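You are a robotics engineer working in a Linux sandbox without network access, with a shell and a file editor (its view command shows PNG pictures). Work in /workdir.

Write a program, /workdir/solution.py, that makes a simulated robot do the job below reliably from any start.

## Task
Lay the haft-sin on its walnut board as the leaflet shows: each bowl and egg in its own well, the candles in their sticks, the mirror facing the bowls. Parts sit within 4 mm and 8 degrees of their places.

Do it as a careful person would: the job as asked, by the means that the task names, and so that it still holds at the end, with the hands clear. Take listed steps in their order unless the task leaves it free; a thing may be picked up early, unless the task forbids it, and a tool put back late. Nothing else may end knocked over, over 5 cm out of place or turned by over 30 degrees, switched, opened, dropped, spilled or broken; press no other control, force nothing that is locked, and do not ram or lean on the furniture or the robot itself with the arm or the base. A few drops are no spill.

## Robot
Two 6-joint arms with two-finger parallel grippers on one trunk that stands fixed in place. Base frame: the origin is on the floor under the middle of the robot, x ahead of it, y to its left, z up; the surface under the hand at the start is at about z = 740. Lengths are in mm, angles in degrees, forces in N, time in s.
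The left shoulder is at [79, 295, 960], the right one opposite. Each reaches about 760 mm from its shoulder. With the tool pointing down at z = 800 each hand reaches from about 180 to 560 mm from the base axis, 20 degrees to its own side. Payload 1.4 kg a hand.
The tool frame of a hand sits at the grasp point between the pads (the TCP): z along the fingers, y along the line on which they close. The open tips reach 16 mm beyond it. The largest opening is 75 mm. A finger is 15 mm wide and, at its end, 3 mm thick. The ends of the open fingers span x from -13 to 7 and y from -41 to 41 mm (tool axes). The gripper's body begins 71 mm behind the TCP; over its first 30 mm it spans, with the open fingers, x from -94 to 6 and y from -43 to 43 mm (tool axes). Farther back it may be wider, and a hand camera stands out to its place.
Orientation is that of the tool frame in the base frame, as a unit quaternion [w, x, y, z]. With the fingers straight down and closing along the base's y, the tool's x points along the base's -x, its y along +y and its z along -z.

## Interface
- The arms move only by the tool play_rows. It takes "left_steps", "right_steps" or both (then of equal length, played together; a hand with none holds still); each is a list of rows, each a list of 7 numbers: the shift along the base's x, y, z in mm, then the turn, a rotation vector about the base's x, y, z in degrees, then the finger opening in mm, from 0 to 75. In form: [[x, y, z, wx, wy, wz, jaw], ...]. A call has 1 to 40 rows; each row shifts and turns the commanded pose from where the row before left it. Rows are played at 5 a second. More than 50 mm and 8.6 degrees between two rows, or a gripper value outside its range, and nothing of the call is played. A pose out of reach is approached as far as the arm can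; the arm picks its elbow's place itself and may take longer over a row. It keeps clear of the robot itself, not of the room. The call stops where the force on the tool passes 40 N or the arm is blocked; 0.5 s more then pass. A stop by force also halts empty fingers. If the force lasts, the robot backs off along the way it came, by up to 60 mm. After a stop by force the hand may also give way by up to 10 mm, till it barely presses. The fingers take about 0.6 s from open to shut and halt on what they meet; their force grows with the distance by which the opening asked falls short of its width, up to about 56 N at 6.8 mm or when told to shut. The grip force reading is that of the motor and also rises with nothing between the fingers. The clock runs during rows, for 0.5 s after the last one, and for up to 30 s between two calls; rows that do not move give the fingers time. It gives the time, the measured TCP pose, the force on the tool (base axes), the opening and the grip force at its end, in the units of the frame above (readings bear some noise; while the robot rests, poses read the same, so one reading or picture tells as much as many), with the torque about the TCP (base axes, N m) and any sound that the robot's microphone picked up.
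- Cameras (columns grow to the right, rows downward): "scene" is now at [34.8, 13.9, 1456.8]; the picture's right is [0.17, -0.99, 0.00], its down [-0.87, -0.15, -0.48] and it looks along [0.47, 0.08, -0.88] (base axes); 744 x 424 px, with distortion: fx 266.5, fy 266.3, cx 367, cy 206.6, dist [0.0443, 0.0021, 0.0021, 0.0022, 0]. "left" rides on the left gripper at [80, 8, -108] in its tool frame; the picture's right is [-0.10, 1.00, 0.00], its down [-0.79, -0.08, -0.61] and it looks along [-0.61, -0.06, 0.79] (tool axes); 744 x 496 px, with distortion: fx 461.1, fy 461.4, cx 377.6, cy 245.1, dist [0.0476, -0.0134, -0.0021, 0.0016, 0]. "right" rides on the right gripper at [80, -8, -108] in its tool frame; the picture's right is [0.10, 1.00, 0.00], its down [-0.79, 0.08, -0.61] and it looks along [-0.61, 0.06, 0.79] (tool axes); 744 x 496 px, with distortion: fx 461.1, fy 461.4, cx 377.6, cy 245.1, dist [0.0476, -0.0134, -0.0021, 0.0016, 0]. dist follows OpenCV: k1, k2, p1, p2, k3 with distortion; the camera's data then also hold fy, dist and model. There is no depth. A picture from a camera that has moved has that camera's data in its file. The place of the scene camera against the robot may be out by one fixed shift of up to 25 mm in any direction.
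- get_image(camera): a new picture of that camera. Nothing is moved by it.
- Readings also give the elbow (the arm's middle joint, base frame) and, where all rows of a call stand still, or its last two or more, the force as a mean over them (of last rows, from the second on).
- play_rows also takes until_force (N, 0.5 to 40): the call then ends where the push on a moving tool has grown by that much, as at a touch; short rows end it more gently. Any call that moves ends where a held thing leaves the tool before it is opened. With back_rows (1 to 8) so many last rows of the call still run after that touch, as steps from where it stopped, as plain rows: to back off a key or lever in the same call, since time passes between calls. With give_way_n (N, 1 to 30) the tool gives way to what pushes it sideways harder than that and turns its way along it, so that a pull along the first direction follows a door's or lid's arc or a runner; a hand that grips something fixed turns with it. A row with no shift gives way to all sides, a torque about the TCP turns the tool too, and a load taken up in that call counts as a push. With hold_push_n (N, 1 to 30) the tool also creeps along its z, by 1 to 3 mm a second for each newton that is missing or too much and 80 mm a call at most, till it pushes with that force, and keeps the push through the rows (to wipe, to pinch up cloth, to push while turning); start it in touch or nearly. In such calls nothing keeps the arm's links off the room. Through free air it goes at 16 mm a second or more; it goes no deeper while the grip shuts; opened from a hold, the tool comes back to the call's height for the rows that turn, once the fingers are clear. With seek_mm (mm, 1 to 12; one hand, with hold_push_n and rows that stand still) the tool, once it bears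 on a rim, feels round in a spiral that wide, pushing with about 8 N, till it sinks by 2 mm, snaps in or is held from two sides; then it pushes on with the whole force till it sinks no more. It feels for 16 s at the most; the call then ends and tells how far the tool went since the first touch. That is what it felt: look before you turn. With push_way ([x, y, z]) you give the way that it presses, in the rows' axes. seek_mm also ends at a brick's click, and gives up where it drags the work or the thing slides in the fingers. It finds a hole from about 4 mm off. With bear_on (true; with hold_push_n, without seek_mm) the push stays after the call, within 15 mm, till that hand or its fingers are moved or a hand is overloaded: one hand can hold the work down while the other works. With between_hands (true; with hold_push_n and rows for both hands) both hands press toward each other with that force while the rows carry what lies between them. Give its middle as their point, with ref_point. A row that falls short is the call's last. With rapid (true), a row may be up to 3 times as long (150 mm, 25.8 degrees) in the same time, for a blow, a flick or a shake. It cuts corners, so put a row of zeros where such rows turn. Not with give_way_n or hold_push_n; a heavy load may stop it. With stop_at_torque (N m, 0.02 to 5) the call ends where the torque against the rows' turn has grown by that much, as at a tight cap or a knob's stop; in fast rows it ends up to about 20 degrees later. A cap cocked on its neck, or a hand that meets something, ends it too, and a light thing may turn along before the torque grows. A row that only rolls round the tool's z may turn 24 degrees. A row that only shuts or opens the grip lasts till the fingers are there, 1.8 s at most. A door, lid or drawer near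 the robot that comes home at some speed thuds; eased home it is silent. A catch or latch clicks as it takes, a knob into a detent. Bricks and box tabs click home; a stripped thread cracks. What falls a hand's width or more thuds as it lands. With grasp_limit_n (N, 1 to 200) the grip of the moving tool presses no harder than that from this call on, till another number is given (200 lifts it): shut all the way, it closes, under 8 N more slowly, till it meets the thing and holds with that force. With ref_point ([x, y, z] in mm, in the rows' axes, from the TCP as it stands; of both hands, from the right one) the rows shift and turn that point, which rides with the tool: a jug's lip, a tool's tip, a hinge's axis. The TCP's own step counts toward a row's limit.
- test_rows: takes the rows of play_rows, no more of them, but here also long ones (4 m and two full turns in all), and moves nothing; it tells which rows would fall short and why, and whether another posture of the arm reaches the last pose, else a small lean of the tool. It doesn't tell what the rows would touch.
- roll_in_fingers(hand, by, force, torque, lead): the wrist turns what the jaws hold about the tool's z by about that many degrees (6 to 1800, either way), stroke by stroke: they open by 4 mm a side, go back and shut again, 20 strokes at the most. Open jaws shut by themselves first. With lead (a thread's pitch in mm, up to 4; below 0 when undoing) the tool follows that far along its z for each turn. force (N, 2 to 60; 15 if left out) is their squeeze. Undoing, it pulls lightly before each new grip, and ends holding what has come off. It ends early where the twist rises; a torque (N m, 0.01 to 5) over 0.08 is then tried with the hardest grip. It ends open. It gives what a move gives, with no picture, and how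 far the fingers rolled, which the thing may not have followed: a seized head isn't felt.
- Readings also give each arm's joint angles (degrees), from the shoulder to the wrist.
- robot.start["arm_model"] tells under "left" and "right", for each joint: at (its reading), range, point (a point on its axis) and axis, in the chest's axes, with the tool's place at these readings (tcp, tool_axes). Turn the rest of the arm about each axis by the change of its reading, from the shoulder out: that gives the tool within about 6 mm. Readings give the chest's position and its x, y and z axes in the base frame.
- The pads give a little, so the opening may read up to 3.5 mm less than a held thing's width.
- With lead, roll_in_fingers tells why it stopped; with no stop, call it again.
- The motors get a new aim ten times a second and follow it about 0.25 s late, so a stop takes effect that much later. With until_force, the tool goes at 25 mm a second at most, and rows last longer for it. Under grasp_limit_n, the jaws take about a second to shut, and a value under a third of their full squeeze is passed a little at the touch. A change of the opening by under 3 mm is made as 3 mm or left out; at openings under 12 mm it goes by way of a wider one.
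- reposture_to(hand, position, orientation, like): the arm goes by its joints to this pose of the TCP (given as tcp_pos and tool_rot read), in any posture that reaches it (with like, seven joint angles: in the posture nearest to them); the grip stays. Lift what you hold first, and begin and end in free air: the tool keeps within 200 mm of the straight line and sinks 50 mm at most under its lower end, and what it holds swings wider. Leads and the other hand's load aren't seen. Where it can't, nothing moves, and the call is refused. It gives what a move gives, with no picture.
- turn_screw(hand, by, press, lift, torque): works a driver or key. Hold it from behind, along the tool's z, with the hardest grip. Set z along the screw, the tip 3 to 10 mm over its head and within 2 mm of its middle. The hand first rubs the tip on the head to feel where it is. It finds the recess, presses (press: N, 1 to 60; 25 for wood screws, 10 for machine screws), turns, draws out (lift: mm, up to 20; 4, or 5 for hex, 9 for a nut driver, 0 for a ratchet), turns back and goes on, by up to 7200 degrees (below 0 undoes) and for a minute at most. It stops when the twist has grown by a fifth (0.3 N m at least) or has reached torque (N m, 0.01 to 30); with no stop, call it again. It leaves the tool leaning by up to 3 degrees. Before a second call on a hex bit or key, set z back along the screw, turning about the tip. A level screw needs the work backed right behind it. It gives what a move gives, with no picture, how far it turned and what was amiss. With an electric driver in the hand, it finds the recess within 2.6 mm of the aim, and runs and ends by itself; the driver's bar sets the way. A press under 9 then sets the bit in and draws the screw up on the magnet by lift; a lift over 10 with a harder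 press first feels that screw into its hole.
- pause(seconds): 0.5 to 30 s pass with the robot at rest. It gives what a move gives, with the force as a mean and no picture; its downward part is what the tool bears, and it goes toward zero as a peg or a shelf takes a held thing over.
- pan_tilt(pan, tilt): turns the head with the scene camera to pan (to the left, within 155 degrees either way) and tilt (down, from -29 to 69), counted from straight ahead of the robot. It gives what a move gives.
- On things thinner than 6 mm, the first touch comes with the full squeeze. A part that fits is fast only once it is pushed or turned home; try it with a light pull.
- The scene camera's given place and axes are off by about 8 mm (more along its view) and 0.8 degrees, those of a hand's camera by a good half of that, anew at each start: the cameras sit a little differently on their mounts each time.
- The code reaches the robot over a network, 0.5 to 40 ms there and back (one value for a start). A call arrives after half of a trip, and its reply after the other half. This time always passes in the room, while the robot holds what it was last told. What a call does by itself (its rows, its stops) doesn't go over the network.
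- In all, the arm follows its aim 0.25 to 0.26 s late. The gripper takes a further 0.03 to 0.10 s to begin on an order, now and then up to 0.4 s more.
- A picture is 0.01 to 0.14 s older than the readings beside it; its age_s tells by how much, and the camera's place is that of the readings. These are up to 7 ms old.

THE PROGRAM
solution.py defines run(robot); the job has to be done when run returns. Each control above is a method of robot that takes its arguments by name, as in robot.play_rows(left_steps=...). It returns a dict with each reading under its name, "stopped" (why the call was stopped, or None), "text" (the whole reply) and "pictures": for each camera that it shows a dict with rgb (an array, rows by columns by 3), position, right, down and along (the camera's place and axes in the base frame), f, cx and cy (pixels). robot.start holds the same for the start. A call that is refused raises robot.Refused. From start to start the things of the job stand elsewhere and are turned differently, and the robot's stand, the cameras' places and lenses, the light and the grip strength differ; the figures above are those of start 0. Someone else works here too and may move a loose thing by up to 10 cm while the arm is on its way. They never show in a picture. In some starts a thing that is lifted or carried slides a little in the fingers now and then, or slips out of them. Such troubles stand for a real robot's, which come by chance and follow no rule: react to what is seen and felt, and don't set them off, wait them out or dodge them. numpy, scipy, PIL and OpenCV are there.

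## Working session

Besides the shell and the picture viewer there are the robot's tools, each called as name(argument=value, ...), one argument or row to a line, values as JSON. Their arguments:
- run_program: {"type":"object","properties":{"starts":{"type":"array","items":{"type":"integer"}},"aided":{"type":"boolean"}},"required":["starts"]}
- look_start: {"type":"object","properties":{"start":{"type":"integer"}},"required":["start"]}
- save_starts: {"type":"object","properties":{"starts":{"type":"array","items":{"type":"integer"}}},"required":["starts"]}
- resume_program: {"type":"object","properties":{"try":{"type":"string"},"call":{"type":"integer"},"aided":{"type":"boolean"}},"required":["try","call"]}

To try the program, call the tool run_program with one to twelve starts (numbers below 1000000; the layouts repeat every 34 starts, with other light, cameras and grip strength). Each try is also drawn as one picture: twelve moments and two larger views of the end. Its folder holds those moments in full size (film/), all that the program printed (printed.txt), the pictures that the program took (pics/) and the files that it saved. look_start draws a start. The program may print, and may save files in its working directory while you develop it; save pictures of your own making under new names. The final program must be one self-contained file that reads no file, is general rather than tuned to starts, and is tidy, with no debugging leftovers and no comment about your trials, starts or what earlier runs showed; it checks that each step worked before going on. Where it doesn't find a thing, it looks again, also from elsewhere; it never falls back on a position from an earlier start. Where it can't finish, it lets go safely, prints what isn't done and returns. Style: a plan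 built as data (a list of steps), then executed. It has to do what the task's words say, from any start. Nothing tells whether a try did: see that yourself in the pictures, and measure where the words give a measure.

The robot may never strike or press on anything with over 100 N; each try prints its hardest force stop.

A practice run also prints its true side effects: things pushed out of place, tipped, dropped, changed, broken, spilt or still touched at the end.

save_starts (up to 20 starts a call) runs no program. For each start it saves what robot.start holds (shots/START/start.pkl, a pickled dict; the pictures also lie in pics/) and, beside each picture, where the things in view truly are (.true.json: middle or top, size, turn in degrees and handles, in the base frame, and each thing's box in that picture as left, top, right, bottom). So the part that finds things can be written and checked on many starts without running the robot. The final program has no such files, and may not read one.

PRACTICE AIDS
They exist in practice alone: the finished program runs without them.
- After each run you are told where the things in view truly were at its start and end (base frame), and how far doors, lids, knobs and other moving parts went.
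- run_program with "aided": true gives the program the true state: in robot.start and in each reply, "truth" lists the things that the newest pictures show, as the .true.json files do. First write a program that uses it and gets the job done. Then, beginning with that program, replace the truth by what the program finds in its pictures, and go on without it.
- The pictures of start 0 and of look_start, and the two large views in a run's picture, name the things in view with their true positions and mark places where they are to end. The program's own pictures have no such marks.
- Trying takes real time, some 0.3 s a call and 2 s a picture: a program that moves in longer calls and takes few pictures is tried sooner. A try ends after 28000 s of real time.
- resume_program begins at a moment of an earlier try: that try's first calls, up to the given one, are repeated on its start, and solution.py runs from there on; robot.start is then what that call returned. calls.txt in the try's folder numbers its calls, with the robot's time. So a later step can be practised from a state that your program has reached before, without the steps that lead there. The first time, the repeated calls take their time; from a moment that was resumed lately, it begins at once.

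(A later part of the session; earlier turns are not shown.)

```bash
cd /workdir; for s in 33 0 5; do echo "--- $s"; grep -E "^==|STOP|SOUND|trying|Not done|RELOC|calls|Error|Trace" runs/016_start$s/log.txt | cut -c1-230; done
```

```text
--- 33
== left stick right 30 left stick 1
== right stick right 15 right stick 0
== foot right 10 foot 5
== left candle right 30 left candle 1
== right candle right 20 right candle 0
== mirror right 20 mirror 2
== apple left 30 apple 3
== sprouts left 25 sprouts 2
== samanu left 30 samanu 2
== pink egg right 20 pink egg 0
== yellow egg left 40 yellow egg 3
STOPPED 491 stopped in row 1 (left hand): the held thing left the tool; the commanded pose is now the measured one
yellow egg: the left arm was stopped: stopped in row 1 (left hand): the held thing left the tool; the commanded pose is now the measured one; trying again
RELOCATE yellow egg [ 341.7 -262.8  744.2] [{'name': 'yellow painted egg ornament', 'centre': [334.0, -273.0, 776.0], 'size': [39.0, 39.0, 63.0], 'yaw': -79.0, 'tilt': 0, 'foot_top_z': [744.0, 807.0]}]
== yellow egg left 40 yellow egg 3
== garlic left 15 garlic 0
== sumac left 15 sumac 0
== coins left 15 coins 0
== senjed left 15 senjed 0
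calls 705 pics 137 time 935.8 cpu 37
--- 0
== left stick left 20 left stick 0
== right stick right 15 right stick 0
== foot right 35 foot 9
== left candle left 35 left candle 2
== right candle right 20 right candle 0
right candle: the candle doesn't go into its place; trying again
== right candle right 20 right candle 0
right candle: the candle isn't where it was; trying again
RELOCATE candle [ 498.9 -284.1  743.9] [{'name': 'red candle', 'centre': [479.0, -303.0, 759.0], 'size': [16.0, 16.0, 85.0], 'yaw': -87.0, 'tilt': 89, 'foot_top_z': [749.0, 768.0]}]
RELOCATE candle [ 498.9 -284.1  743.9] [{'name': 'red candle', 'centre': [479.0, -303.0, 759.0], 'size': [16.0, 16.0, 85.0], 'yaw': -87.0, 'tilt': 89, 'foot_top_z': [749.0, 768.0]}]
RELOCATE candle [ 498.9 -284.1  743.9] [{'name': 'red candle', 'centre': [479.0, -303.0, 759.0], 'size': [16.0, 16.0, 85.0], 'yaw': -87.0, 'tilt': 89, 'foot_top_z': [749.0, 768.0]}]
RELOCATE candle [ 498.9 -284.1  743.9] [{'name': 'red candle', 'centre': [479.0, -303.0, 759.0], 'size': [16.0, 16.0, 85.0], 'yaw': -87.0, 'tilt': 89, 'foot_top_z': [749.0, 768.0]}]
Not done: right candle (the candle can't be found)
== mirror right 40 mirror 5
mirror: the mirror isn't where it was; trying again
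RELOCATE mirror [ 516. -203.  744.] [{'name': 'arched mirror', 'centre': [440.0, -346.0, 801.0], 'size': [58.0, 8.0, 114.0], 'yaw': -114.0, 'tilt': 5, 'foot_top_z': [744.0, 858.0]}]
== mirror right 40 mirror 19
== apple left 30 apple 2
== sprouts left 25 sprouts 1
== samanu left 15 samanu 1
== pink egg left 35 pink egg 4
pink egg: the pink egg isn't where it was; trying again
RELOCATE pink egg [ 343. -246.  744.] [{'name': 'pink painted egg ornament', 'centre': [274.0, -325.0, 776.0], 'size': [39.0, 39.0, 63.0], 'yaw': -113.0, 'tilt': 0, 'foot_top_z': [744.0, 807.0]}]
== pink egg left 45 pink egg 8
STOPPED 714 stopped in row 5 (left hand): the arm was blocked; the commanded pose is now the measured one
pink egg: the left arm was stopped: stopped in row 5 (left hand): the arm was blocked; the commanded pose is now the measured one; trying again
== pink egg left 45 pink egg 8
STOPPED 741 stopped in row 3 (left hand): the arm was blocked; the commanded pose is now the measured one
pink egg: the left arm was stopped: stopped in row 3 (left hand): the arm was blocked; the commanded pose is now the measured one; trying again
STOPPED 742 stopped in row 8 (left hand): the arm was blocked; the commanded pose is now the measured one
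Not done: pink egg (the left arm was stopped: stopped in row 8 (left hand): the arm was blocked; the commanded pose is now the measured one)
== yellow egg left 15 yellow egg 0
yellow egg: the yellow egg isn't where it was; trying again
RELOCATE yellow egg [ 347. -146.  744.] [{'name': 'yellow painted egg ornament', 'centre': [313.0, -233.0, 776.0], 'size': [39.0, 39.0, 63.0], 'yaw': -113.0, 'tilt': 0, 'foot_top_z': [744.0, 807.0]}]
== yellow egg right 15 yellow egg 0
yellow egg: the yellow egg doesn't go into its place; trying again
== yellow egg right 15 yellow egg 0
== garlic left 15 garlic 0
== sumac left 15 sumac 0
== coins left 15 coins 0
coins: the grip missed the coins; trying again
RELOCATE coins [513.6 404.1 744. ] [{'name': 'coin bowl', 'centre': [455.0, 454.0, 766.0], 'size': [54.0, 54.0, 45.0], 'yaw': -78.0, 'tilt': 0, 'foot_top_z': [744.0, 789.0]}]
== coins left 15 coins 0
== senjed left 15 senjed 0
calls 1139 pics 209 time 1430.5 cpu 51
--- 5
== left stick left 35 left stick 2
== right stick right 30 right stick 1
== foot right 45 foot 30
foot: the foot doesn't go into its place; trying again
== foot right 35 stopover 38
== foot left 20 foot 7
== left candle left 45 left candle 5
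== right candle right 35 right candle 2
right candle: the candle doesn't go into its place; trying again
== right candle right 35 right candle 2
right candle: the candle isn't where it was; trying again
RELOCATE candle [ 555.6 -324.3  744.1] [{'name': 'red candle', 'centre': [544.0, -311.0, 763.0], 'size': [16.0, 16.0, 85.0], 'yaw': -105.0, 'tilt': 92, 'foot_top_z': [752.0, 774.0]}]
RELOCATE candle [ 555.6 -324.3  744.1] [{'name': 'red candle', 'centre': [544.0, -311.0, 763.0], 'size': [16.0, 16.0, 85.0], 'yaw': -105.0, 'tilt': 92, 'foot_top_z': [752.0, 774.0]}]
RELOCATE candle [ 555.6 -324.3  744.1] [{'name': 'red candle', 'centre': [544.0, -311.0, 763.0], 'size': [16.0, 16.0, 85.0], 'yaw': -105.0, 'tilt': 92, 'foot_top_z': [752.0, 774.0]}]
RELOCATE candle [ 555.6 -324.3  744.1] [{'name': 'red candle', 'centre': [544.0, -311.0, 763.0], 'size': [16.0, 16.0, 85.0], 'yaw': -105.0, 'tilt': 92, 'foot_top_z': [752.0, 774.0]}]
Not done: right candle (the candle can't be found)
== mirror right 50 mirror 13
mirror: the mirror isn't where it was; trying again
RELOCATE mirror [ 569.6 -238.5  744. ] [{'name': 'arched mirror', 'centre': [485.0, -238.0, 801.0], 'size': [58.0, 8.0, 114.0], 'yaw': -96.0, 'tilt': 5, 'foot_top_z': [744.0, 858.0]}]
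== mirror right 55 mirror 9
mirror: the mirror didn't stay in its place; trying again
RELOCATE mirror [571.  72. 761.] [{'name': 'arched mirror', 'centre': [611.0, 92.0, 764.0], 'size': [58.0, 8.0, 114.0], 'yaw': -89.0, 'tilt': 68, 'foot_top_z': [739.0, 789.0]}]
RELOCATE mirror [571.  72. 761.] [{'name': 'arched mirror', 'centre': [611.0, 92.0, 764.0], 'size': [58.0, 8.0, 114.0], 'yaw': -89.0, 'tilt': 68, 'foot_top_z': [739.0, 789.0]}]
RELOCATE mirror [571.  72. 761.] [{'name': 'arched mirror', 'centre': [611.0, 92.0, 764.0], 'size': [58.0, 8.0, 114.0], 'yaw': -89.0, 'tilt': 68, 'foot_top_z': [739.0, 789.0]}]
RELOCATE mirror [571.  72. 761.] [{'name': 'arched mirror', 'centre': [611.0, 92.0, 764.0], 'size': [58.0, 8.0, 114.0], 'yaw': -89.0, 'tilt': 68, 'foot_top_z': [739.0, 789.0]}]
Not done: mirror (the mirror can't be found)
== apple left 30 apple 2
== sprouts left 25 sprouts 1
== samanu left 15 samanu 0
== pink egg left 45 pink egg 10
pink egg: the pink egg isn't where it was; trying again
RELOCATE pink egg [ 397.7 -285.5  744. ] [{'name': 'pink painted egg ornament', 'centre': [301.0, -283.0, 776.0], 'size': [39.0, 39.0, 63.0], 'yaw': -93.0, 'tilt': 0, 'foot_top_z': [744.0, 807.0]}]
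== pink egg left 40 pink egg 5
== yellow egg left 25 yellow egg 1
yellow egg: the yellow egg isn't where it was; trying again
RELOCATE yellow egg [ 399.5 -185.5  744. ] [{'name': 'yellow painted egg ornament', 'centre': [337.0, -184.0, 762.0], 'size': [39.0, 39.0, 63.0], 'yaw': -93.0, 'tilt': 81, 'foot_top_z': [736.0, 788.0]}]
RELOCATE yellow egg [ 399.5 -185.5  744. ] [{'name': 'yellow painted egg ornament', 'centre': [337.0, -184.0, 762.0], 'size': [39.0, 39.0, 63.0], 'yaw': -93.0, 'tilt': 81, 'foot_top_z': [736.0, 788.0]}]
RELOCATE yellow egg [ 399.5 -185.5  744. ] [{'name': 'yellow painted egg ornament', 'centre': [337.0, -184.0, 762.0], 'size': [39.0, 39.0, 63.0], 'yaw': -93.0, 'tilt': 81, 'foot_top_z': [736.0, 788.0]}]
RELOCATE yellow egg [ 399.5 -185.5  744. ] [{'name': 'yellow painted egg ornament', 'centre': [337.0, -184.0, 762.0], 'size': [39.0, 39.0, 63.0], 'yaw': -93.0, 'tilt': 81, 'foot_top_z': [736.0, 788.0]}]
Not done: yellow egg (the yellow egg can't be found)
== garlic left 15 garlic 0
== sumac left 15 sumac 0
== coins left 15 coins 0
== senjed left 15 senjed 0
calls 1141 pics 204 time 1500.1 cpu 49
```

```bash
cd /workdir; awk '/^== right stick/,/^== foot/' runs/016_start0/log.txt | cut -c1-120; awk '/^== left candle/,/^== mirror/' runs/016_start0/log.txt | grep -v "^  " | cut -c1-120 | head -50
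```

```text
== right stick right 15 right stick 0
#25 c75 pick stick [-0.3  0.2  0.1] [ 0. -0.  0.] 60.0
refit stick [ 0.4  0.4 -0.3] [-0. -0.  0.] 0.69
grasp stick [ 0.  -0.6 -0.6] [ 0.1 -0.2  0. ] 0.89 26.7
#26 c80 pick stick
gripped stick [-2.2 -0.4 -0.1] [-0.3 -1.1  0.1] 0.69
#27 c83 aim stick [-1.1  0.8  0.5] [0.  0.  0.3] 258.0
hold stick [-0.1 -0.1  0.2] [ 0.1 -0.2 -0. ] 0.73
aim right stick [-11.   -2.    5.3] [-0.7  1.3  0.6] 13.39
#28 c89 aim stick [-0.6 -0.7 -0.1] [-0.2  0.1  0.1] 219.0
hold stick [ 0.2 -0.1 -0.2] [-0.  0.  0.] 0.68
aim right stick [-0.7 -2.7 -2.6] [-0.2  0.3 -0.1] 2.31
#29 c93 aim stick [ 0.3 -1.   0.3] [-0.1 -0.1 -0.2] 211.0
hold stick [-0.1 -0.1 -0.1] [ 0.1  0.  -0. ] 0.76
aim right stick [ 2.3 -0.6  0.8] [ 0.  -0.3 -0.3] 2.16
#30 c98 aim stick [ 0.  -1.2  0.2] [-0.2  0.  -0.2] 217.0
hold stick [-0.2  0.  -0.2] [-0.1 -0.1  0. ] 0.7
aim right stick [-0.6 -1.8 -1.2] [-0.1  0.2 -0.1] 1.61
  lower  [ 1.3 -0.4  3. ] [ 0.2 -0.4 -0.1] 0.0 0.3 0.3 -0.4
  lower  [ 1.1 -0.5  2.6] [ 0.1 -0.3 -0.1] 1.55 -2.6 -1.4 -0.1
  lower  [ 0.  -1.5 -1.2] [-0.1  0.  -0.1] 0.23 -1.4 -0.6 0.1
  lower  [ 0.  -1.8 -1.8] [-0.1  0.1 -0.1] 1.9 -0.9 -0.8 0.9
  lower  [ 0.1 -1.5 -2.9] [-0.1  0.1 -0.1] 2.71 -0.3 -0.8 0.3
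  press  [-0.2 -1.2  0.2] [-0.1  0.2 -0.1] 2.72 0.5 -0.5 3.6
  press  [-0.  -0.7 -0. ] [-0.1  0.1 -0.1] 5.25 3.8 2.0 7.6
  press  [ 0.4 -0.9 -0.4] [-0.1  0.1 -0.1] 7.31 2.6 0.7 8.0
#31 c107 place stick [-0.2 -0.6  1. ] [-0.1  0.  -0. ] 206.0
hold stick [-2.5 -0.1  2. ] [ 0.1 -0.7 -0. ] 0.83
pressed right stick [ 2.5  0.9 -0.7] [ 0.3 -0.6  0. ] -0.73
#32 c111 confirm stick [-0.3  0.2  0.2] [ 0.1 -0.   0.1] 295.0
seated? stick [ 0.1 -0.6  0.5] [ 0.7 -0.8  0. ] 0.89
== foot right 35 foot 9
== left candle left 35 left candle 2
#41 c189 pick candle
refit candle [-2.6  2.2 -0.3] [-0. -0. -0.] 0.95
grasp candle [ 1.1 -1.3  1.6] [-0.5 -0.5 -0.1] 1.66 15.0
#42 c198 pick candle
gripped candle [-0.7  0.4  0.8] [-0.1  0.1  0.1] 0.8
#43 c201 aim candle [-0.3 -0.2 -0. ] [-0.   0.  -0.1] 41.0
hold candle [-2.8 -0.   1.7] [ 0.  -2.4 -0. ] 0.99
seat stick [-1.6  1.5  1.1] [-0.1 -0.1  0. ] 0.95
aim left candle [ 2.5 -3.5  8.2] [-0.1 -1.5 -0.6] 3.78
#44 c204 aim candle [ 0.4 -0.2  0.5] [-0.1 -0.2  0. ] 32.0
hold candle [ 0.  -0.1  0.1] [ 0.  -0.1 -0. ] 0.99
seat stick [-1.2  1.1  0.5] [-0.1 -0.1  0. ] 0.88
aim left candle [0.6 0.6 0.8] [-0.1 -0.9  0.2] 0.84
#45 c217 place candle [ 0.5 -0.6  1.3] [ 0. -0. -0.] 35.0
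hold candle [-0.3  0.   0.1] [-0.  -0.2  0. ] 0.97
seat stick [-0.2  0.7  0.6] [-0.  -0.1  0. ] 0.66
pressed left candle [2.2 0.2 0.8] [-0.  -0.6 -0.1] 0.25
#46 c221 confirm candle [ 0.  -0.1  0.1] [-0. -0. -0.] 49.0
seated? candle [1.5 0.6 0.8] [ 0.3  0.8 -0. ] 0.98
== right candle right 20 right candle 0
#47 c224 pick candle
refit candle [-1.1 -2.1 -0.1] [-0. -0.  0.] 0.96
grasp candle [1.  1.  0.4] [ 0.  -0.7  0.2] 1.01 15.0
#48 c230 pick candle
gripped candle [-1.2  1.3 -0.6] [-0.3  0.2  0.1] 0.86
#49 c233 aim candle [-0.3  0.9  0.4] [0.2 0.  0.3] 162.0
hold candle [-2.2  0.   0.9] [ 0.  -1.7 -0. ] 0.98
seat stick [-0.4 -1.2  0.1] [ 0.1 -0.1  0. ] 0.8
aim right candle [ 2.   8.3 28.5] [ 1.8 -2.6  0.6] 10.59
#50 c242 aim candle [-0.  -0.4 -0.1] [ 0.  -0.  -0.1] 178.0
hold candle [ 0.1 -0.1 -0. ] [ 0.2  0.2 -0.1] 0.98
seat stick [-0.  -0.9 -0. ] [ 0.1 -0.1 -0. ] 0.6
aim right candle [-0.3 -3.  -1.8] [-0.4  0.2 -0.3] 2.84
#51 c249 aim candle [ 0.4 -0.4  0.2] [ 0.2 -0.2 -0. ] 174.0
hold candle [-0.1 -0.1 -0. ] [ 0.1  0.1 -0. ] 1.0
seat stick [-0.3 -0.9  0.1] [ 0.1 -0.1 -0. ] 0.65
aim right candle [1.2 1.1 1.5] [0.1 0.1 0.1] 1.28
#52 c252 aim candle [ 0.2 -0.5 -0. ] [ 0.1 -0.1  0. ] 178.0
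hold candle [ 0. -0. -0.] [ 0.   0.2 -0. ] 1.0
seat stick [-0.3 -0.9  0.1] [ 0.1 -0.1 -0. ] 0.69
aim right candle [ 0.   0.3 -0.1] [-0.1  0.4  0.2] 0.38
#53 c262 place candle [ 0.1 -0.3  0.3] [ 0.1 -0.   0.2] 189.0
hold candle [-0.1 -0.   0. ] [ 0. -0. -0.] 0.97
seat stick [-0.3 -0.9  0.1] [ 0.1 -0.1 -0. ] 0.71
pressed right candle [ 0.7 -0.2 10.4] [-0.2  0.4  0.2] 10.25
#54 c264 aim candle [ 0.  -0.2 -0.4] [-0.   0.   0.1] 186.0
hold candle [0.1 0.  0. ] [ 0.   0.1 -0. ] 0.9
seat stick [0.4 0.2 0.2] [-0. -0.  0.] 0.25
aim right candle [-2.2 -2.2  3.6] [-0.8  1.4  0.2] 4.45
```

View /workdir/runs/016_start0/film.png

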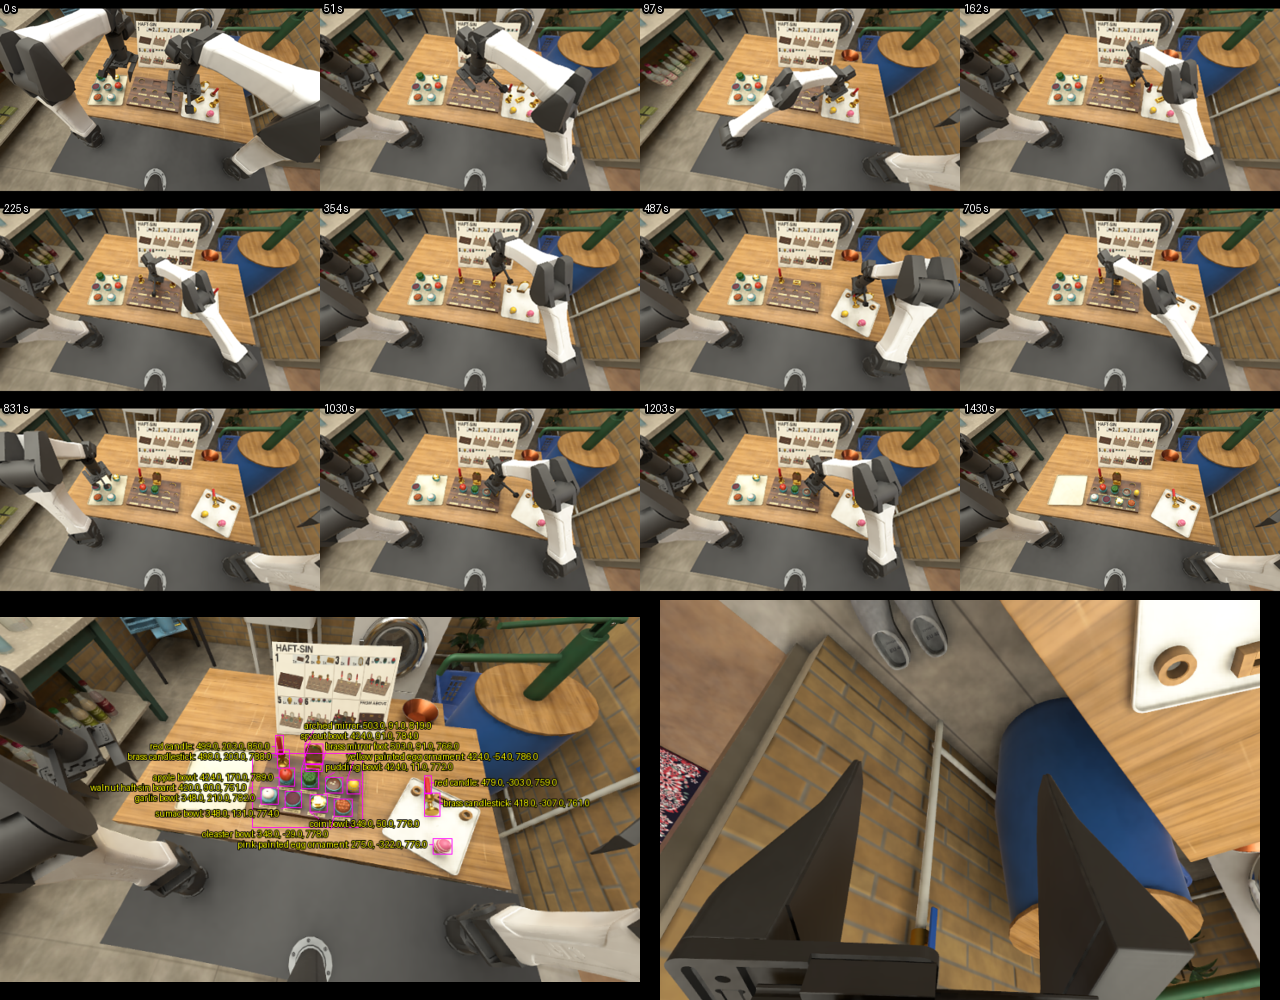

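```bash
cd /workdir; for s in 33 0 5; do for c in left right; do echo "-- $s $c"; awk "/^== $c candle/{f=1} f&&/^  (lower|press)/{print} f&&/^pressed/{print;exit}" runs/016_start$s/log.txt | cut -c1-120 | tail -11; done; done
```

```text
-- 33 left
  lower  [ 1.9  2.5 -2.5] [ 0.8 -0.9  0.2] 2.12 -4.6 -3.9 -0.5
  press  [0.9 1.4 9.9] [ 0.5 -0.5  0.1] 2.46 -2.5 -1.8 1.0
  press  [0.9 1.1 9.7] [ 0.5 -0.6  0.1] 5.73 0.1 0.0 1.3
  press  [1.6 1.9 7.2] [ 0.7 -0.7  0.1] 5.52 -2.0 -2.1 3.4
  press  [1.3 1.6 6.3] [ 0.7 -0.7  0.1] 8.04 -6.0 -5.6 1.0
  press  [1.5 1.9 6.2] [ 0.6 -0.7  0.1] 10.59 0.2 0.3 3.0
  press  [1.2 1.7 5.2] [ 0.6 -0.6  0.1] 12.37 -3.3 -3.1 4.0
  press  [1.8 2.3 4. ] [ 0.7 -0.7  0.1] 13.88 0.9 -0.2 5.6
  press  [1.1 1.7 2.9] [ 0.6 -0.6  0.1] 15.9 -3.5 -4.5 3.7
  press  [1.2 1.9 1.8] [ 0.5 -0.6  0.1] 18.12 -1.3 -1.3 4.6
pressed left candle [2.3 2.6 5.1] [ 0.6 -0.7  0.1] 4.37
-- 33 right
  lower  [-0.  -0.3 -2. ] [ 0.2 -0.5  0.7] 4.86 -1.6 -0.4 2.6
  lower  [-0.  -0.2 -2.1] [ 0.2 -0.5  0.6] 6.31 -2.4 -0.1 1.8
  lower  [ 0.5 -0.  -3.1] [ 0.2 -0.5  0.6] 6.63 -0.9 -0.6 1.7
  press  [1.5 0.6 9.1] [ 0.3 -0.5  0.5] 6.58 -1.7 -1.0 3.5
  press  [0.8 0.3 8.4] [ 0.3 -0.5  0.1] 8.97 -0.6 -0.7 4.3
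  press  [1.2 0.5 7.1] [ 0.3 -0.5  0. ] 10.77 -0.4 -1.8 4.1
  press  [1.  0.4 5.6] [ 0.3 -0.4  0. ] 12.18 -1.0 -0.7 5.2
  press  [1.1 0.4 3.9] [ 0.2 -0.3  0. ] 13.44 -0.5 -0.4 4.5
  press  [1.3 0.7 0.8] [ 0.2 -0.3  0.1] 13.26 -0.2 0.6 5.2
  press  [ 1.1  0.6 -2.3] [ 0.1 -0.1  0.1] 13.11 -0.8 -0.8 5.4
pressed right candle [ 0.8 -0.7 -1.3] [ 0.1 -0.1  0.1] -1.69
-- 0 left
  lower  [ 0.5  0.5 -1.7] [-0.1 -0.7  0.3] 0.69 -2.1 -0.1 1.8
  lower  [ 1.3  0.7 -3.2] [-0.2 -0.7  0.3] 0.39 -3.7 0.0 2.5
  press  [ 2.3 -0.2  9.3] [-0.3 -0.7  0.2] 0.31 -2.5 -0.6 2.9
  press  [ 1.5 -0.   9.4] [-0.3 -0.8  0.2] 3.61 -0.9 -1.0 4.2
  press  [1.5 0.1 8.4] [-0.2 -0.7  0. ] 5.63 -0.5 -0.8 4.4
  press  [ 3.7 -0.3  7.9] [-0.2 -1.1 -0. ] 7.44 -0.8 -0.2 5.0
  press  [ 2.6 -0.4  6.2] [-0.2 -0.9 -0. ] 8.41 0.3 0.7 4.7
  press  [ 3.6 -0.7  4.9] [-0.3 -1.  -0. ] 9.53 -1.4 1.5 6.4
  press  [ 2.1 -0.3  1.1] [-0.1 -0.5 -0. ] 8.46 -2.0 0.2 4.4
  press  [ 1.9 -0.5 -0.5] [-0.1 -0.5 -0.1] 9.6 -0.4 1.0 5.3
pressed left candle [2.2 0.2 0.8] [-0.  -0.6 -0.1] 0.25
-- 0 right
  lower  [0.4 0.4 1.1] [-0.1  0.3  0.2] 0.65 -1.8 -1.9 0.7
  lower  [-0.1  0.1 -1.3] [-0.2  0.5  0.2] 0.83 -1.9 -2.0 1.1
  lower  [-0.2 -0.1 -2.2] [-0.3  0.6  0.2] 2.11 -1.8 -1.2 0.6
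  lower  [-0.1 -0.2 -2.2] [-0.3  0.6  0.1] 3.34 -1.4 0.2 1.7
  lower  [-0.1 -0.2 -2.3] [-0.3  0.6  0.1] 4.47 -0.8 -0.7 1.1
  lower  [-0.1 -0.2 -2.4] [-0.3  0.6  0.1] 5.51 -0.8 -1.1 1.2
  lower  [ 0.  -0.2 -2.6] [-0.3  0.6  0.1] 6.45 -0.5 -0.2 1.5
  press  [ 0.6  0.2 10.6] [-0.2  0.6  0.1] 7.7 -0.9 -0.7 1.5
  press  [ 1.3  0.3 10. ] [-0.2  0.4  0. ] 10.12 -0.3 0.7 3.9
pressed right candle [ 0.7 -0.2 10.4] [-0.2  0.4  0.2] 10.25
-- 5 left
  lower  [ 1.1 -0.3 -2.8] [-0.1 -0.3 -0.2] 0.88 -2.1 0.7 1.7
  press  [ 2.1 -0.5 10.7] [-0.2 -0.4 -0.1] 1.81 -2.2 0.0 2.4
  press  [ 3.  -0.7 10.3] [-0.2 -0.6 -0.1] 3.16 -0.5 -0.2 2.9
  press  [ 2.4 -0.6  9.3] [-0.2 -0.4 -0.1] 5.15 -0.4 0.6 3.4
  press  [ 1.7 -0.5  8.3] [-0.2 -0.4 -0.1] 7.03 -1.0 0.2 3.3
  press  [ 3.1 -0.8  7.1] [-0.2 -0.7 -0.1] 7.55 -1.4 0.2 4.9
  press  [ 2.2 -0.5  5.9] [-0.2 -0.5 -0.2] 9.09 -1.8 -0.9 4.2
  press  [ 1.5 -0.5  4.2] [-0.2 -0.3 -0.1] 10.46 -1.1 -0.3 4.8
  press  [ 2.6 -0.7  1.5] [-0.2 -0.4 -0.1] 9.89 -1.7 0.0 4.1
  press  [ 2.5 -0.6 -0.1] [-0.2 -0.4 -0.1] 10.52 -1.2 -0.1 5.4
pressed left candle [ 4.1 -0.7  1.9] [-0.1 -0.1 -0.1] 0.8
-- 5 right
  lower  [2.1 0.2 0.4] [ 0.1 -0.2 -0. ] 2.31 -0.9 -0.7 0.2
  lower  [ 1.8 -0.1 -1.9] [-0.  0. -0.] 2.3 -2.0 -1.0 0.5
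  lower  [ 1.7 -0.2 -2.6] [-0.1  0.1 -0. ] 2.73 -3.2 -1.3 1.4
  press  [ 1.3  0.3 11.7] [-0.1  0.2  0. ] 4.7 -4.5 -3.1 2.3
  press  [ 1.3  0.2 11.5] [-0.1  0.1  0. ] 7.77 -1.4 -1.5 4.0
  press  [1.7 0.3 9.2] [-0.1  0.2  0. ] 8.32 -3.7 -1.2 3.4
  press  [1.3 0.4 9.2] [-0.   0.1  0. ] 11.33 -1.6 -1.8 3.0
  press  [1.9 0.7 7.7] [-0.   0.1  0. ] 12.88 -3.6 -2.7 4.2
  press  [1.8 0.5 7.6] [-0.   0.1  0. ] 15.71 -2.8 -1.4 4.9
  press  [2.1 0.6 7.5] [0. 0. 0.] 18.63 -2.5 -1.5 5.0
pressed right candle [ 3.2 -0.7  9.4] [-0.2  0.  -0. ] 7.94
```

```bash
cd /workdir && ls && wc -l src/*.py dbg.py && cat build.sh && cat src/a_geometry.py src/b_arm.py
```

```text
__pycache__
am.py
am2.py
ba.py
base.txt
bt.py
build.sh
cal.pkl
cal2.pkl
core.py
dbg.py
dev.py
dv.py
exp1.py
exp2.py
exp_common.py
fr.py
kin.py
mont.py
pics
plantest.py
runs
shots
solution.py
src
start0
survey.py
sv.py
t.py
trk.pkl
v
  106 src/a_geometry.py
  277 src/b_arm.py
  268 src/c_view.py
  138 src/d_shapes.py
   75 src/e_fit.py
   89 src/f_table.py
  127 src/h_plan.py
  344 src/i_job.py
   62 dbg.py
 1486 total
#!/bin/bash
# usage: build.sh file...   (concatenates the sources into solution.py)
cd /workdir; cat "$@" > solution.py; python3 -m py_compile solution.py && wc -l solution.py
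from collections import namedtuple
from functools import cached_property

import cv2
import numpy as np
from scipy.ndimage import gaussian_filter1d
from scipy.optimize import linear_sum_assignment
from scipy.spatial import ConvexHull
from scipy.spatial.transform import Rotation

# ---------------------------------------------------------------- geometry

DEG = np.pi / 180
UP = np.array([0.0, 0.0, 1.0])
TABLE_Z, TRAY_Z, BOARD_Z = 740.0, 744.0, 762.0


class Trouble(Exception):
    """A step did not work as planned."""


class Stopped(Trouble):
    """The robot cut a move short."""


def norm(v, **kw):
    return np.linalg.norm(v, **kw)


def unit(v):
    return v / np.maximum(norm(v, axis=-1, keepdims=True), 1e-9)


def skew(v):
    return np.array([[0, -v[2], v[1]], [v[2], 0, -v[0]], [-v[1], v[0], 0.0]])


def turn(v):
    """Rotation matrix of a rotation vector (radians)."""
    angle, k = norm(v), skew(v)
    if angle < 1e-9:
        return np.eye(3) + k
    return np.eye(3) + np.sin(angle) / angle * k + (1 - np.cos(angle)) / angle ** 2 * k @ k


def wrap(angle, period=2 * np.pi):
    return (angle + period / 2) % period - period / 2


class Pose:
    """A rigid placement: rotation R and position p."""

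    def __init__(self, p=(0, 0, 0), R=None):
        self.p = np.array(p, float)
        self.R = np.eye(3) if R is None else np.array(R, float)

    @staticmethod
    def upright(p, yaw=0.0):
        return Pose(p, turn(UP * yaw))

    def __matmul__(self, other):
        return Pose(self.R @ other.p + self.p, self.R @ other.R)

    def __call__(self, points):
        return np.asarray(points, float) @ self.R.T + self.p

    def __sub__(self, other):
        """Shift and rotation vector that lead from other to self."""
        return np.r_[self.p - other.p, Rotation.from_matrix(self.R @ other.R.T).as_rotvec()]

    def inv(self):
        return Pose(-self.R.T @ self.p, self.R.T)

    def local(self, points):
        return (np.asarray(points, float) - self.p) @ self.R

    def moved(self, step):
        """Shifted by step[:3] and turned about its own origin by step[3:]."""
        return Pose(self.p + step[:3], turn(step[3:]) @ self.R if len(step) > 3 else self.R)

    def raised(self, height):
        return Pose(self.p + UP * height, self.R)

    @property
    def yaw(self):
        return np.arctan2(self.R[1, 0], self.R[0, 0])

    @property
    def tilt(self):
        return np.arccos(np.clip(self.R[2, 2], -1, 1))


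def tool_axes(pitch, heading):
    """Tool axes with level jaws; the fingers point down, swung by pitch toward heading."""
    pitch, heading = np.broadcast_arrays(pitch, heading)
    ahead = np.stack([np.cos(heading), np.sin(heading), 0 * heading], -1)
    s, c = np.sin(pitch)[..., None], np.cos(pitch)[..., None]
    x, z = -c * ahead - s * UP, s * ahead - c * UP
    return np.stack([x, np.cross(z, x), z], -1)


def spread(shift, angle):
    """Covariance of a pose that is uncertain by so many mm and degrees."""
    return np.diag(np.r_[np.ones(3) * shift, np.ones(3) * angle * DEG] ** 2)


# ---------------------------------------------------------------- the arms

JOINT_LOW = np.array([-148, -88, 30, -88, 2, -118]) * DEG
JOINT_HIGH = np.array([173, 118, 175, 88, 178, 118]) * DEG
UPPER_ARM, FOREARM, FOREARM_RISE, WRIST_LINK, HAND_LENGTH, HAND_OFFSET = 264, 245, 60, 74, 166.4, 44
# How far a joint's command must run ahead of it: for friction, for friction per N m of load, and for sag per N m.
FRICTION_LEAD, LOAD_LEAD, SAG_LEAD = np.array([[0.45, 0.9, 1.0, 1.15, 1.0, 0.8], [0, .055, 0, 0, 0, 0], [0, -.035, -.04, 0, 0, 0]]) * DEG
OPEN = 75.0

# Unknowns of an arm's calibration, with their likely values and spreads.
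ZERO, SAG, PLAY, CAMERA, MOUNT = slice(0, 6), slice(6, 12), slice(12, 18), slice(18, 24), slice(24, 30)
CAL_MEAN = np.r_[np.zeros(6), np.array([0, .05, .2, .2, .2, 0]) * DEG,
                 np.array([-.2, -.07, -.02, -.04, -.12, -.08]) * DEG, np.zeros(12)]
CAL_SPREAD = np.r_[np.full(6, 2.2 * DEG), np.array([.01, .06, .15, .3, .3, .01]) * DEG, np.full(6, .05 * DEG),
                   np.full(3, 5.0), np.full(3, .5 * DEG), [20, 20, 5], np.array([.4, .9, .5]) * DEG]


class Arm:
    """Kinematics, calibration and friction-compensated motion of one arm."""

    def __init__(self, robot, name):
        self.robot, self.name = robot, name
        self.side = g = 1 if name == "left" else -1
        start = robot.start
        self.root = np.round(np.add(start["chest position"], start["arm_model"][name]["point"][0] * np.array([1, 1, 0])))
        wrist = UPPER_ARM + FOREARM + WRIST_LINK
        self.points = self.root + np.array([[0, 0, 0], [20, 0, 0], [20, 0, UPPER_ARM],
                                            [20 - FOREARM_RISE, 0, UPPER_ARM + FOREARM],
                                            [20 - FOREARM_RISE, 0, wrist], [20 - FOREARM_RISE, 0, wrist]])
        self.axes = np.array([[0, 0, -g], [0, 1, 0], [0, 1, 0], [0, 1, 0], [-g, 0, 0], [0, 1, 0]], float)
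        self.tool = Pose(self.points[5] + [HAND_OFFSET, -g * HAND_LENGTH, 0], [[1, 0, 0], [0, 0, -g], [0, g, 0]])
        self.cal = CAL_MEAN.copy()
        self.cal_cov = np.diag(CAL_SPREAD ** 2)
        self.sightings = []
        self.drift = Pose()
        self.load = self.hold = self.load_width = None
        self.lean = np.zeros(6)
        self.extra_lead = np.zeros((2, 6))
        self.jaw = OPEN
        self.q = None
        self.read(start)
        self.command = self.q.copy()
        self.camera_design = self.chain(self.q)[0].inv() @ stated_pose(start["pictures"][name])

    def chain(self, q):
        """Tool pose, joint points and joint axes at these joint angles."""
        link, points, axes = Pose(), [], []
        for point, axis, angle in zip(self.points, self.axes, q):
            points.append(link(point))
            axes.append(link.R @ axis)
            rotation = turn(axis * angle)
            link = link @ Pose(point - rotation @ point, rotation)
        return link @ self.tool, np.array(points), np.array(axes)

    def jacobian(self, q, point=None):
        tool, points, axes = self.chain(q)
        return np.r_[np.cross(axes, (tool.p if point is None else point) - points).T, axes.T]

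    def link_angles(self, p, R):
        """Inverse kinematics for one or many tool poses; NaN where out of reach."""
        x, y, z = R[..., 0], R[..., 1], R[..., 2]
        w = p - HAND_LENGTH * z - HAND_OFFSET * x - self.root
        swing = np.arctan2(w[..., 1], w[..., 0])
        out = np.stack([np.cos(swing), np.sin(swing), 0 * swing], -1)
        pitch = np.arctan2((z * out).sum(-1), z[..., 2]) % (2 * np.pi)
        r = np.hypot(w[..., 0], w[..., 1]) - 20 - WRIST_LINK * np.sin(pitch)
        h = w[..., 2] - WRIST_LINK * np.cos(pitch)
        fore = np.hypot(FOREARM, FOREARM_RISE)
        c = (r * r + h * h - UPPER_ARM ** 2 - fore ** 2) / (2 * UPPER_ARM * fore)
        bend = np.arccos(np.where(np.abs(c) <= 1, c, np.nan))
        shoulder = np.arctan2(r, h) - np.arctan2(fore * np.sin(bend), UPPER_ARM + fore * c)
        elbow = bend + np.arctan2(FOREARM_RISE, FOREARM)
        across = np.arccos(np.clip(-self.side * (z * np.cross(UP, out)).sum(-1), -1, 1))
        u = np.cos(pitch)[..., None] * out - np.sin(pitch)[..., None] * UP
        roll = np.arctan2(self.side * (u * y).sum(-1), (u * x).sum(-1))
        return np.stack([-self.side * swing, shoulder, elbow, pitch - shoulder - elbow, across, roll], -1)

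    def weight_torques(self, q):
        """Rough torques of the arm's own weight on its joints (N m)."""
        s1, s2, s3 = np.moveaxis(np.sin(np.cumsum(q[..., 1:4], -1) - np.array([0, .24, 0])), -1, 0)
        wrist = 0.25 * s3 * (4 + 2.6 * np.sin(q[..., 4]))
        elbow = wrist + 5.1 * s2
        sideways = 0.63 * np.cos(q[..., 4]) * -np.cos(q[..., 1:4].sum(-1))
        return np.stack([0 * s1, elbow + 8.4 * s1, elbow, wrist, sideways, 0 * s1], -1)

    def link_errors(self, q, lean):
        return self.cal[ZERO] + self.cal[SAG] * self.weight_torques(q) + self.cal[PLAY] * lean

    @property
    def mount(self):
        rotation = turn(self.cal[MOUNT][3:])
        return self.drift @ Pose(self.root - rotation @ self.root + self.cal[MOUNT][:3], rotation)

    @property
    def camera_mount(self):
        return self.camera_design.moved(self.cal[CAMERA])

    def pose(self, q=None, lean=None):
        """Where the tool truly is at these motor angles."""
        q = self.q if q is None else q
        return self.mount @ self.chain(q + self.link_errors(q, self.lean if lean is None else lean))[0]

    def camera(self, q, lean):
        """True pose of the hand camera and its derivative by the calibration."""
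        mount = self.mount
        tool, points, axes = self.chain(q + self.link_errors(q, lean))
        tool, points, axes = mount @ tool, mount(points), axes @ mount.R.T
        camera = tool @ self.camera_mount
        joints = np.r_[np.cross(axes, camera.p - points).T, axes.T]
        by_mount = np.eye(6)
        by_mount[:3, 3:] = -skew(camera.p - self.root)
        return camera, np.c_[joints, joints * self.weight_torques(q), joints * lean,
                             np.kron(np.eye(2), tool.R), by_mount]

    def solve(self, p, R, lean=0.0):
        """Motor angles that truly bring the tool to one or many poses."""
        mount = self.mount
        links = self.link_angles(mount.local(p), mount.R.T @ R)
        return links - self.link_errors(links - self.cal[ZERO], lean)

    @staticmethod
    def room(q):
        """Least distance of the joints from their limits (degrees); negative where out of reach."""
        return np.nan_to_num(np.minimum(q - JOINT_LOW, JOINT_HIGH - q).min(-1) / DEG, nan=-99.0)

    def read(self, reply):
        """Take in a reply: joint angles (refined by the tool's position), opening and force."""
        q = np.delete(reply[self.name + "_joint angles"], 2) * DEG
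        slope = self.jacobian(q)[:3]
        miss = reply[self.name + "_tcp_pos"] - self.chain(q)[0].p
        q = q + slope.T @ np.linalg.solve(slope @ slope.T + np.eye(3) * (0.08 / (0.04 * DEG)) ** 2, miss)
        if self.q is not None:
            self.lean = np.clip(self.lean + (q - self.q) / (0.2 * DEG), -1, 1)
        self.q = q
        self.width = reply[self.name + "_gripper_width"]
        self.force = np.array(reply.get(self.name + "_mean force", reply[self.name + "_wrist_force"]))

    def lead(self, q, way):
        """How far the command must run ahead of each joint to move it that way against friction."""
        torques = self.weight_torques(q)
        half = np.maximum(FRICTION_LEAD + LOAD_LEAD * np.abs(torques) + self.extra_lead.mean(0), 0.2 * DEG)
        return SAG_LEAD * torques + (self.extra_lead[0] - self.extra_lead[1]) / 2 + way * half

    def play(self, commands, jaw=None, rest=1, **options):
        """Send joint commands, one a row, as the tool steps that bring them about."""
        self.jaw = self.jaw if jaw is None else float(np.clip(jaw, 0, OPEN))
        rows, aims = [], []
        q, at = self.command, self.chain(self.command)[0]
        for goal in list(commands) + [commands[-1] if len(commands) else q] * rest:
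            goal = np.clip(goal, JOINT_LOW - np.array([-1, -1, 5, -1, -1, -1]) * DEG, JOINT_HIGH - DEG)
            step = self.chain(goal)[0] - at
            count = int(max(norm(step[:3]) / 44, norm(step[3:]) / (7.5 * DEG))) + 1
            for aim in np.linspace(q, goal, count + 1)[1:]:
                pose = self.chain(aim)[0]
                step, at = pose - at, pose
                rows.append([float(v) for v in np.r_[step[:3], step[3:] / DEG, self.jaw]])
                aims.append(aim)
            q = goal
        for first in range(0, len(rows), 40):
            reply = self.robot.play_rows(**{self.name + "_steps": rows[first:first + 40]}, **options)
            self.read(reply)
            self.command = aims[first:first + 40][-1]
            if reply["stopped"]:
                self.command = self.q.copy()
                raise Stopped(f"the {self.name} arm was stopped: {reply['stopped']}")
        return reply

    def follow(self, path, stride=12.0, jaw=None, rest=1):
        """Move along motor angles by about `stride` mm a row (one value, or one for each point), easing in and out."""
        strides = np.broadcast_to(stride, len(path))
        path = np.array([self.q] + list(path))
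        if not np.isfinite(path).all():
            raise Trouble("a pose is out of reach")
        tips = np.array([self.chain(q)[0].p for q in path])
        legs = np.maximum(norm(np.diff(tips, axis=0), axis=1), 200 * np.abs(np.diff(path, axis=0)).max(1)) + 1e-6
        along = np.r_[0, np.cumsum(legs)]
        marks = [0.0]
        while marks[-1] < along[-1]:
            ease = 3 + 0.6 * min(marks[-1] + 6, along[-1] - marks[-1])
            allowed = (strides + 0.35 * np.abs(along[1:] - marks[-1])).min()
            marks.append(min(along[-1], marks[-1] + min(allowed, ease)))
        stops = np.array([np.interp(marks, along, column) for column in path.T]).T
        commands, held, way = [], self.q, np.zeros(6)
        for q in stops[1:]:
            moving = np.abs(q - held) > 0.06 * DEG
            way, held = np.where(moving, np.sign(q - held), way), np.where(moving, q, held)
            commands.append(q + self.lead(q, way))
        before = self.q
        reply = self.play(commands, jaw, rest)
        self.learn_friction(before, way, 0.3)
        return reply

    def learn_friction(self, before, way, gain):
        """Joints that have just slid show how much lead they need."""
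        slid = (self.q - before) * way > 0.2 * DEG
        miss = np.clip((self.command - self.q - self.lead(self.q, way)) * way, -DEG, DEG) * gain
        self.extra_lead += miss * slid * np.array([way > 0, way < 0])
        self.extra_lead = np.clip(self.extra_lead, -DEG, DEG)

    def nudge(self, change, learn=0.3):
        """Move the joints by small angles. A joint that rests is first brought near to sliding; one not needed is eased."""
        way = np.sign(change) * (np.abs(change) > 0.05 * DEG)
        ahead, middle = self.command - self.q, self.lead(self.q, 0)
        taut = way * np.maximum(ahead * way, (middle + 0.8 * (self.lead(self.q, way) - middle)) * way)
        aim = self.q + np.where(way == 0, middle + 0.75 * (ahead - middle), taut + change)
        before = self.q
        self.play(np.linspace(self.command, aim, 2 + int(np.abs(aim - self.command).max() / (0.8 * DEG)))[1:])
        self.learn_friction(before, way, learn)

    def correction(self, miss, point, weights):
        """Joint changes that shift a carried point and turn the tool by `miss`, as weighted by a matrix."""
        slope = weights @ self.jacobian(self.q + self.cal[ZERO], self.mount.local(point))
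        effort = np.diag(np.array([30, 60, 50, 25, 15, 3.0]) ** 2)
        change = np.linalg.solve(slope.T @ slope + effort, slope.T @ weights @ miss)
        return change - self.cal[PLAY] * (np.clip(self.lean + change / (0.2 * DEG), -1, 1) - self.lean)

    def settle(self, goal, weights, tolerance, frame=Pose(), tries=10):
        """Close the loop on the joint readings until a frame that the tool carries is at the goal; gives the error left."""
        for attempt in range(tries + 1):
            now = self.pose() @ frame
            error = norm(weights @ (goal - now))
            if error < tolerance * (1 + attempt / tries) or attempt == tries:
                return error
            self.nudge(self.correction(goal - now, now.p, weights))

    def holding(self):
        return self.load is not None and abs(self.width - self.load_width) < 5

    def load_pose(self):
        return self.pose() @ self.hold

    def shoulder_arc(self, point):
        """How a carried point shifts and turns for each mm that the shoulder alone lifts it, and the shoulder's angle for that."""
        arc = self.jacobian(self.q + self.cal[ZERO], self.mount.local(point))[:, 1]
        return arc / arc[2], 1 / arc[2]

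    def strain(self):
        """How far (mm) the command lies below the tool, beyond what friction explains."""
        ahead = self.command - self.q
        return -self.jacobian(self.q)[2] @ (ahead - np.clip(ahead, self.lead(self.q, -1), self.lead(self.q, 1)))

    def set_jaw(self, opening, **options):
        """Open or shut the fingers while the joints rest."""
        self.play(np.linspace(self.command, self.q + self.lead(self.q, 0), 3)[1:])
        self.play([], opening, 3, **options)

    def climb(self, pose, level):
        """Motor angles from a pose up to a level, drawing in toward the shoulder where the reach runs out."""
        path, p = [self.solve(pose.p, pose.R)], pose.p
        inward = unit((self.root - p) * [1, 1, 0])
        for z in np.linspace(p[2], level, int((level - p[2]) / 15) + 2)[1:]:
            options = np.r_[p[:2], z] + np.r_[0:40:4, -4:-20:-4][:, None] * inward
            angles = self.solve(options, np.tile(pose.R, (len(options), 1, 1)))
            good = np.nonzero(self.room(angles) > min(4, self.room(path[0]) - 0.5))[0]
            if not len(good):
                break
            p = options[good[0]]
            path.append(angles[good[0]])
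        return path

    def bearing(self, point):
        return np.arctan2(point[1] - self.root[1], point[0] - self.root[0])

    def line(self, goal, start=None):
        """Motor angles along a straight line of the tool."""
        start = start or self.pose()
        step = goal - start
        count = int(max(norm(step[:3]) / 12, norm(step[3:]) / (4 * DEG))) + 1
        poses = [start.moved(step * k / count) for k in range(1, count + 1)]
        return self.solve(np.array([t.p for t in poses]), np.array([t.R for t in poses]), self.lean)


def stated_pose(picture):
    u, _, v = np.linalg.svd(np.array([picture["right"], picture["down"], picture["along"]]).T)
    return Pose(picture["position"], u @ v)
```

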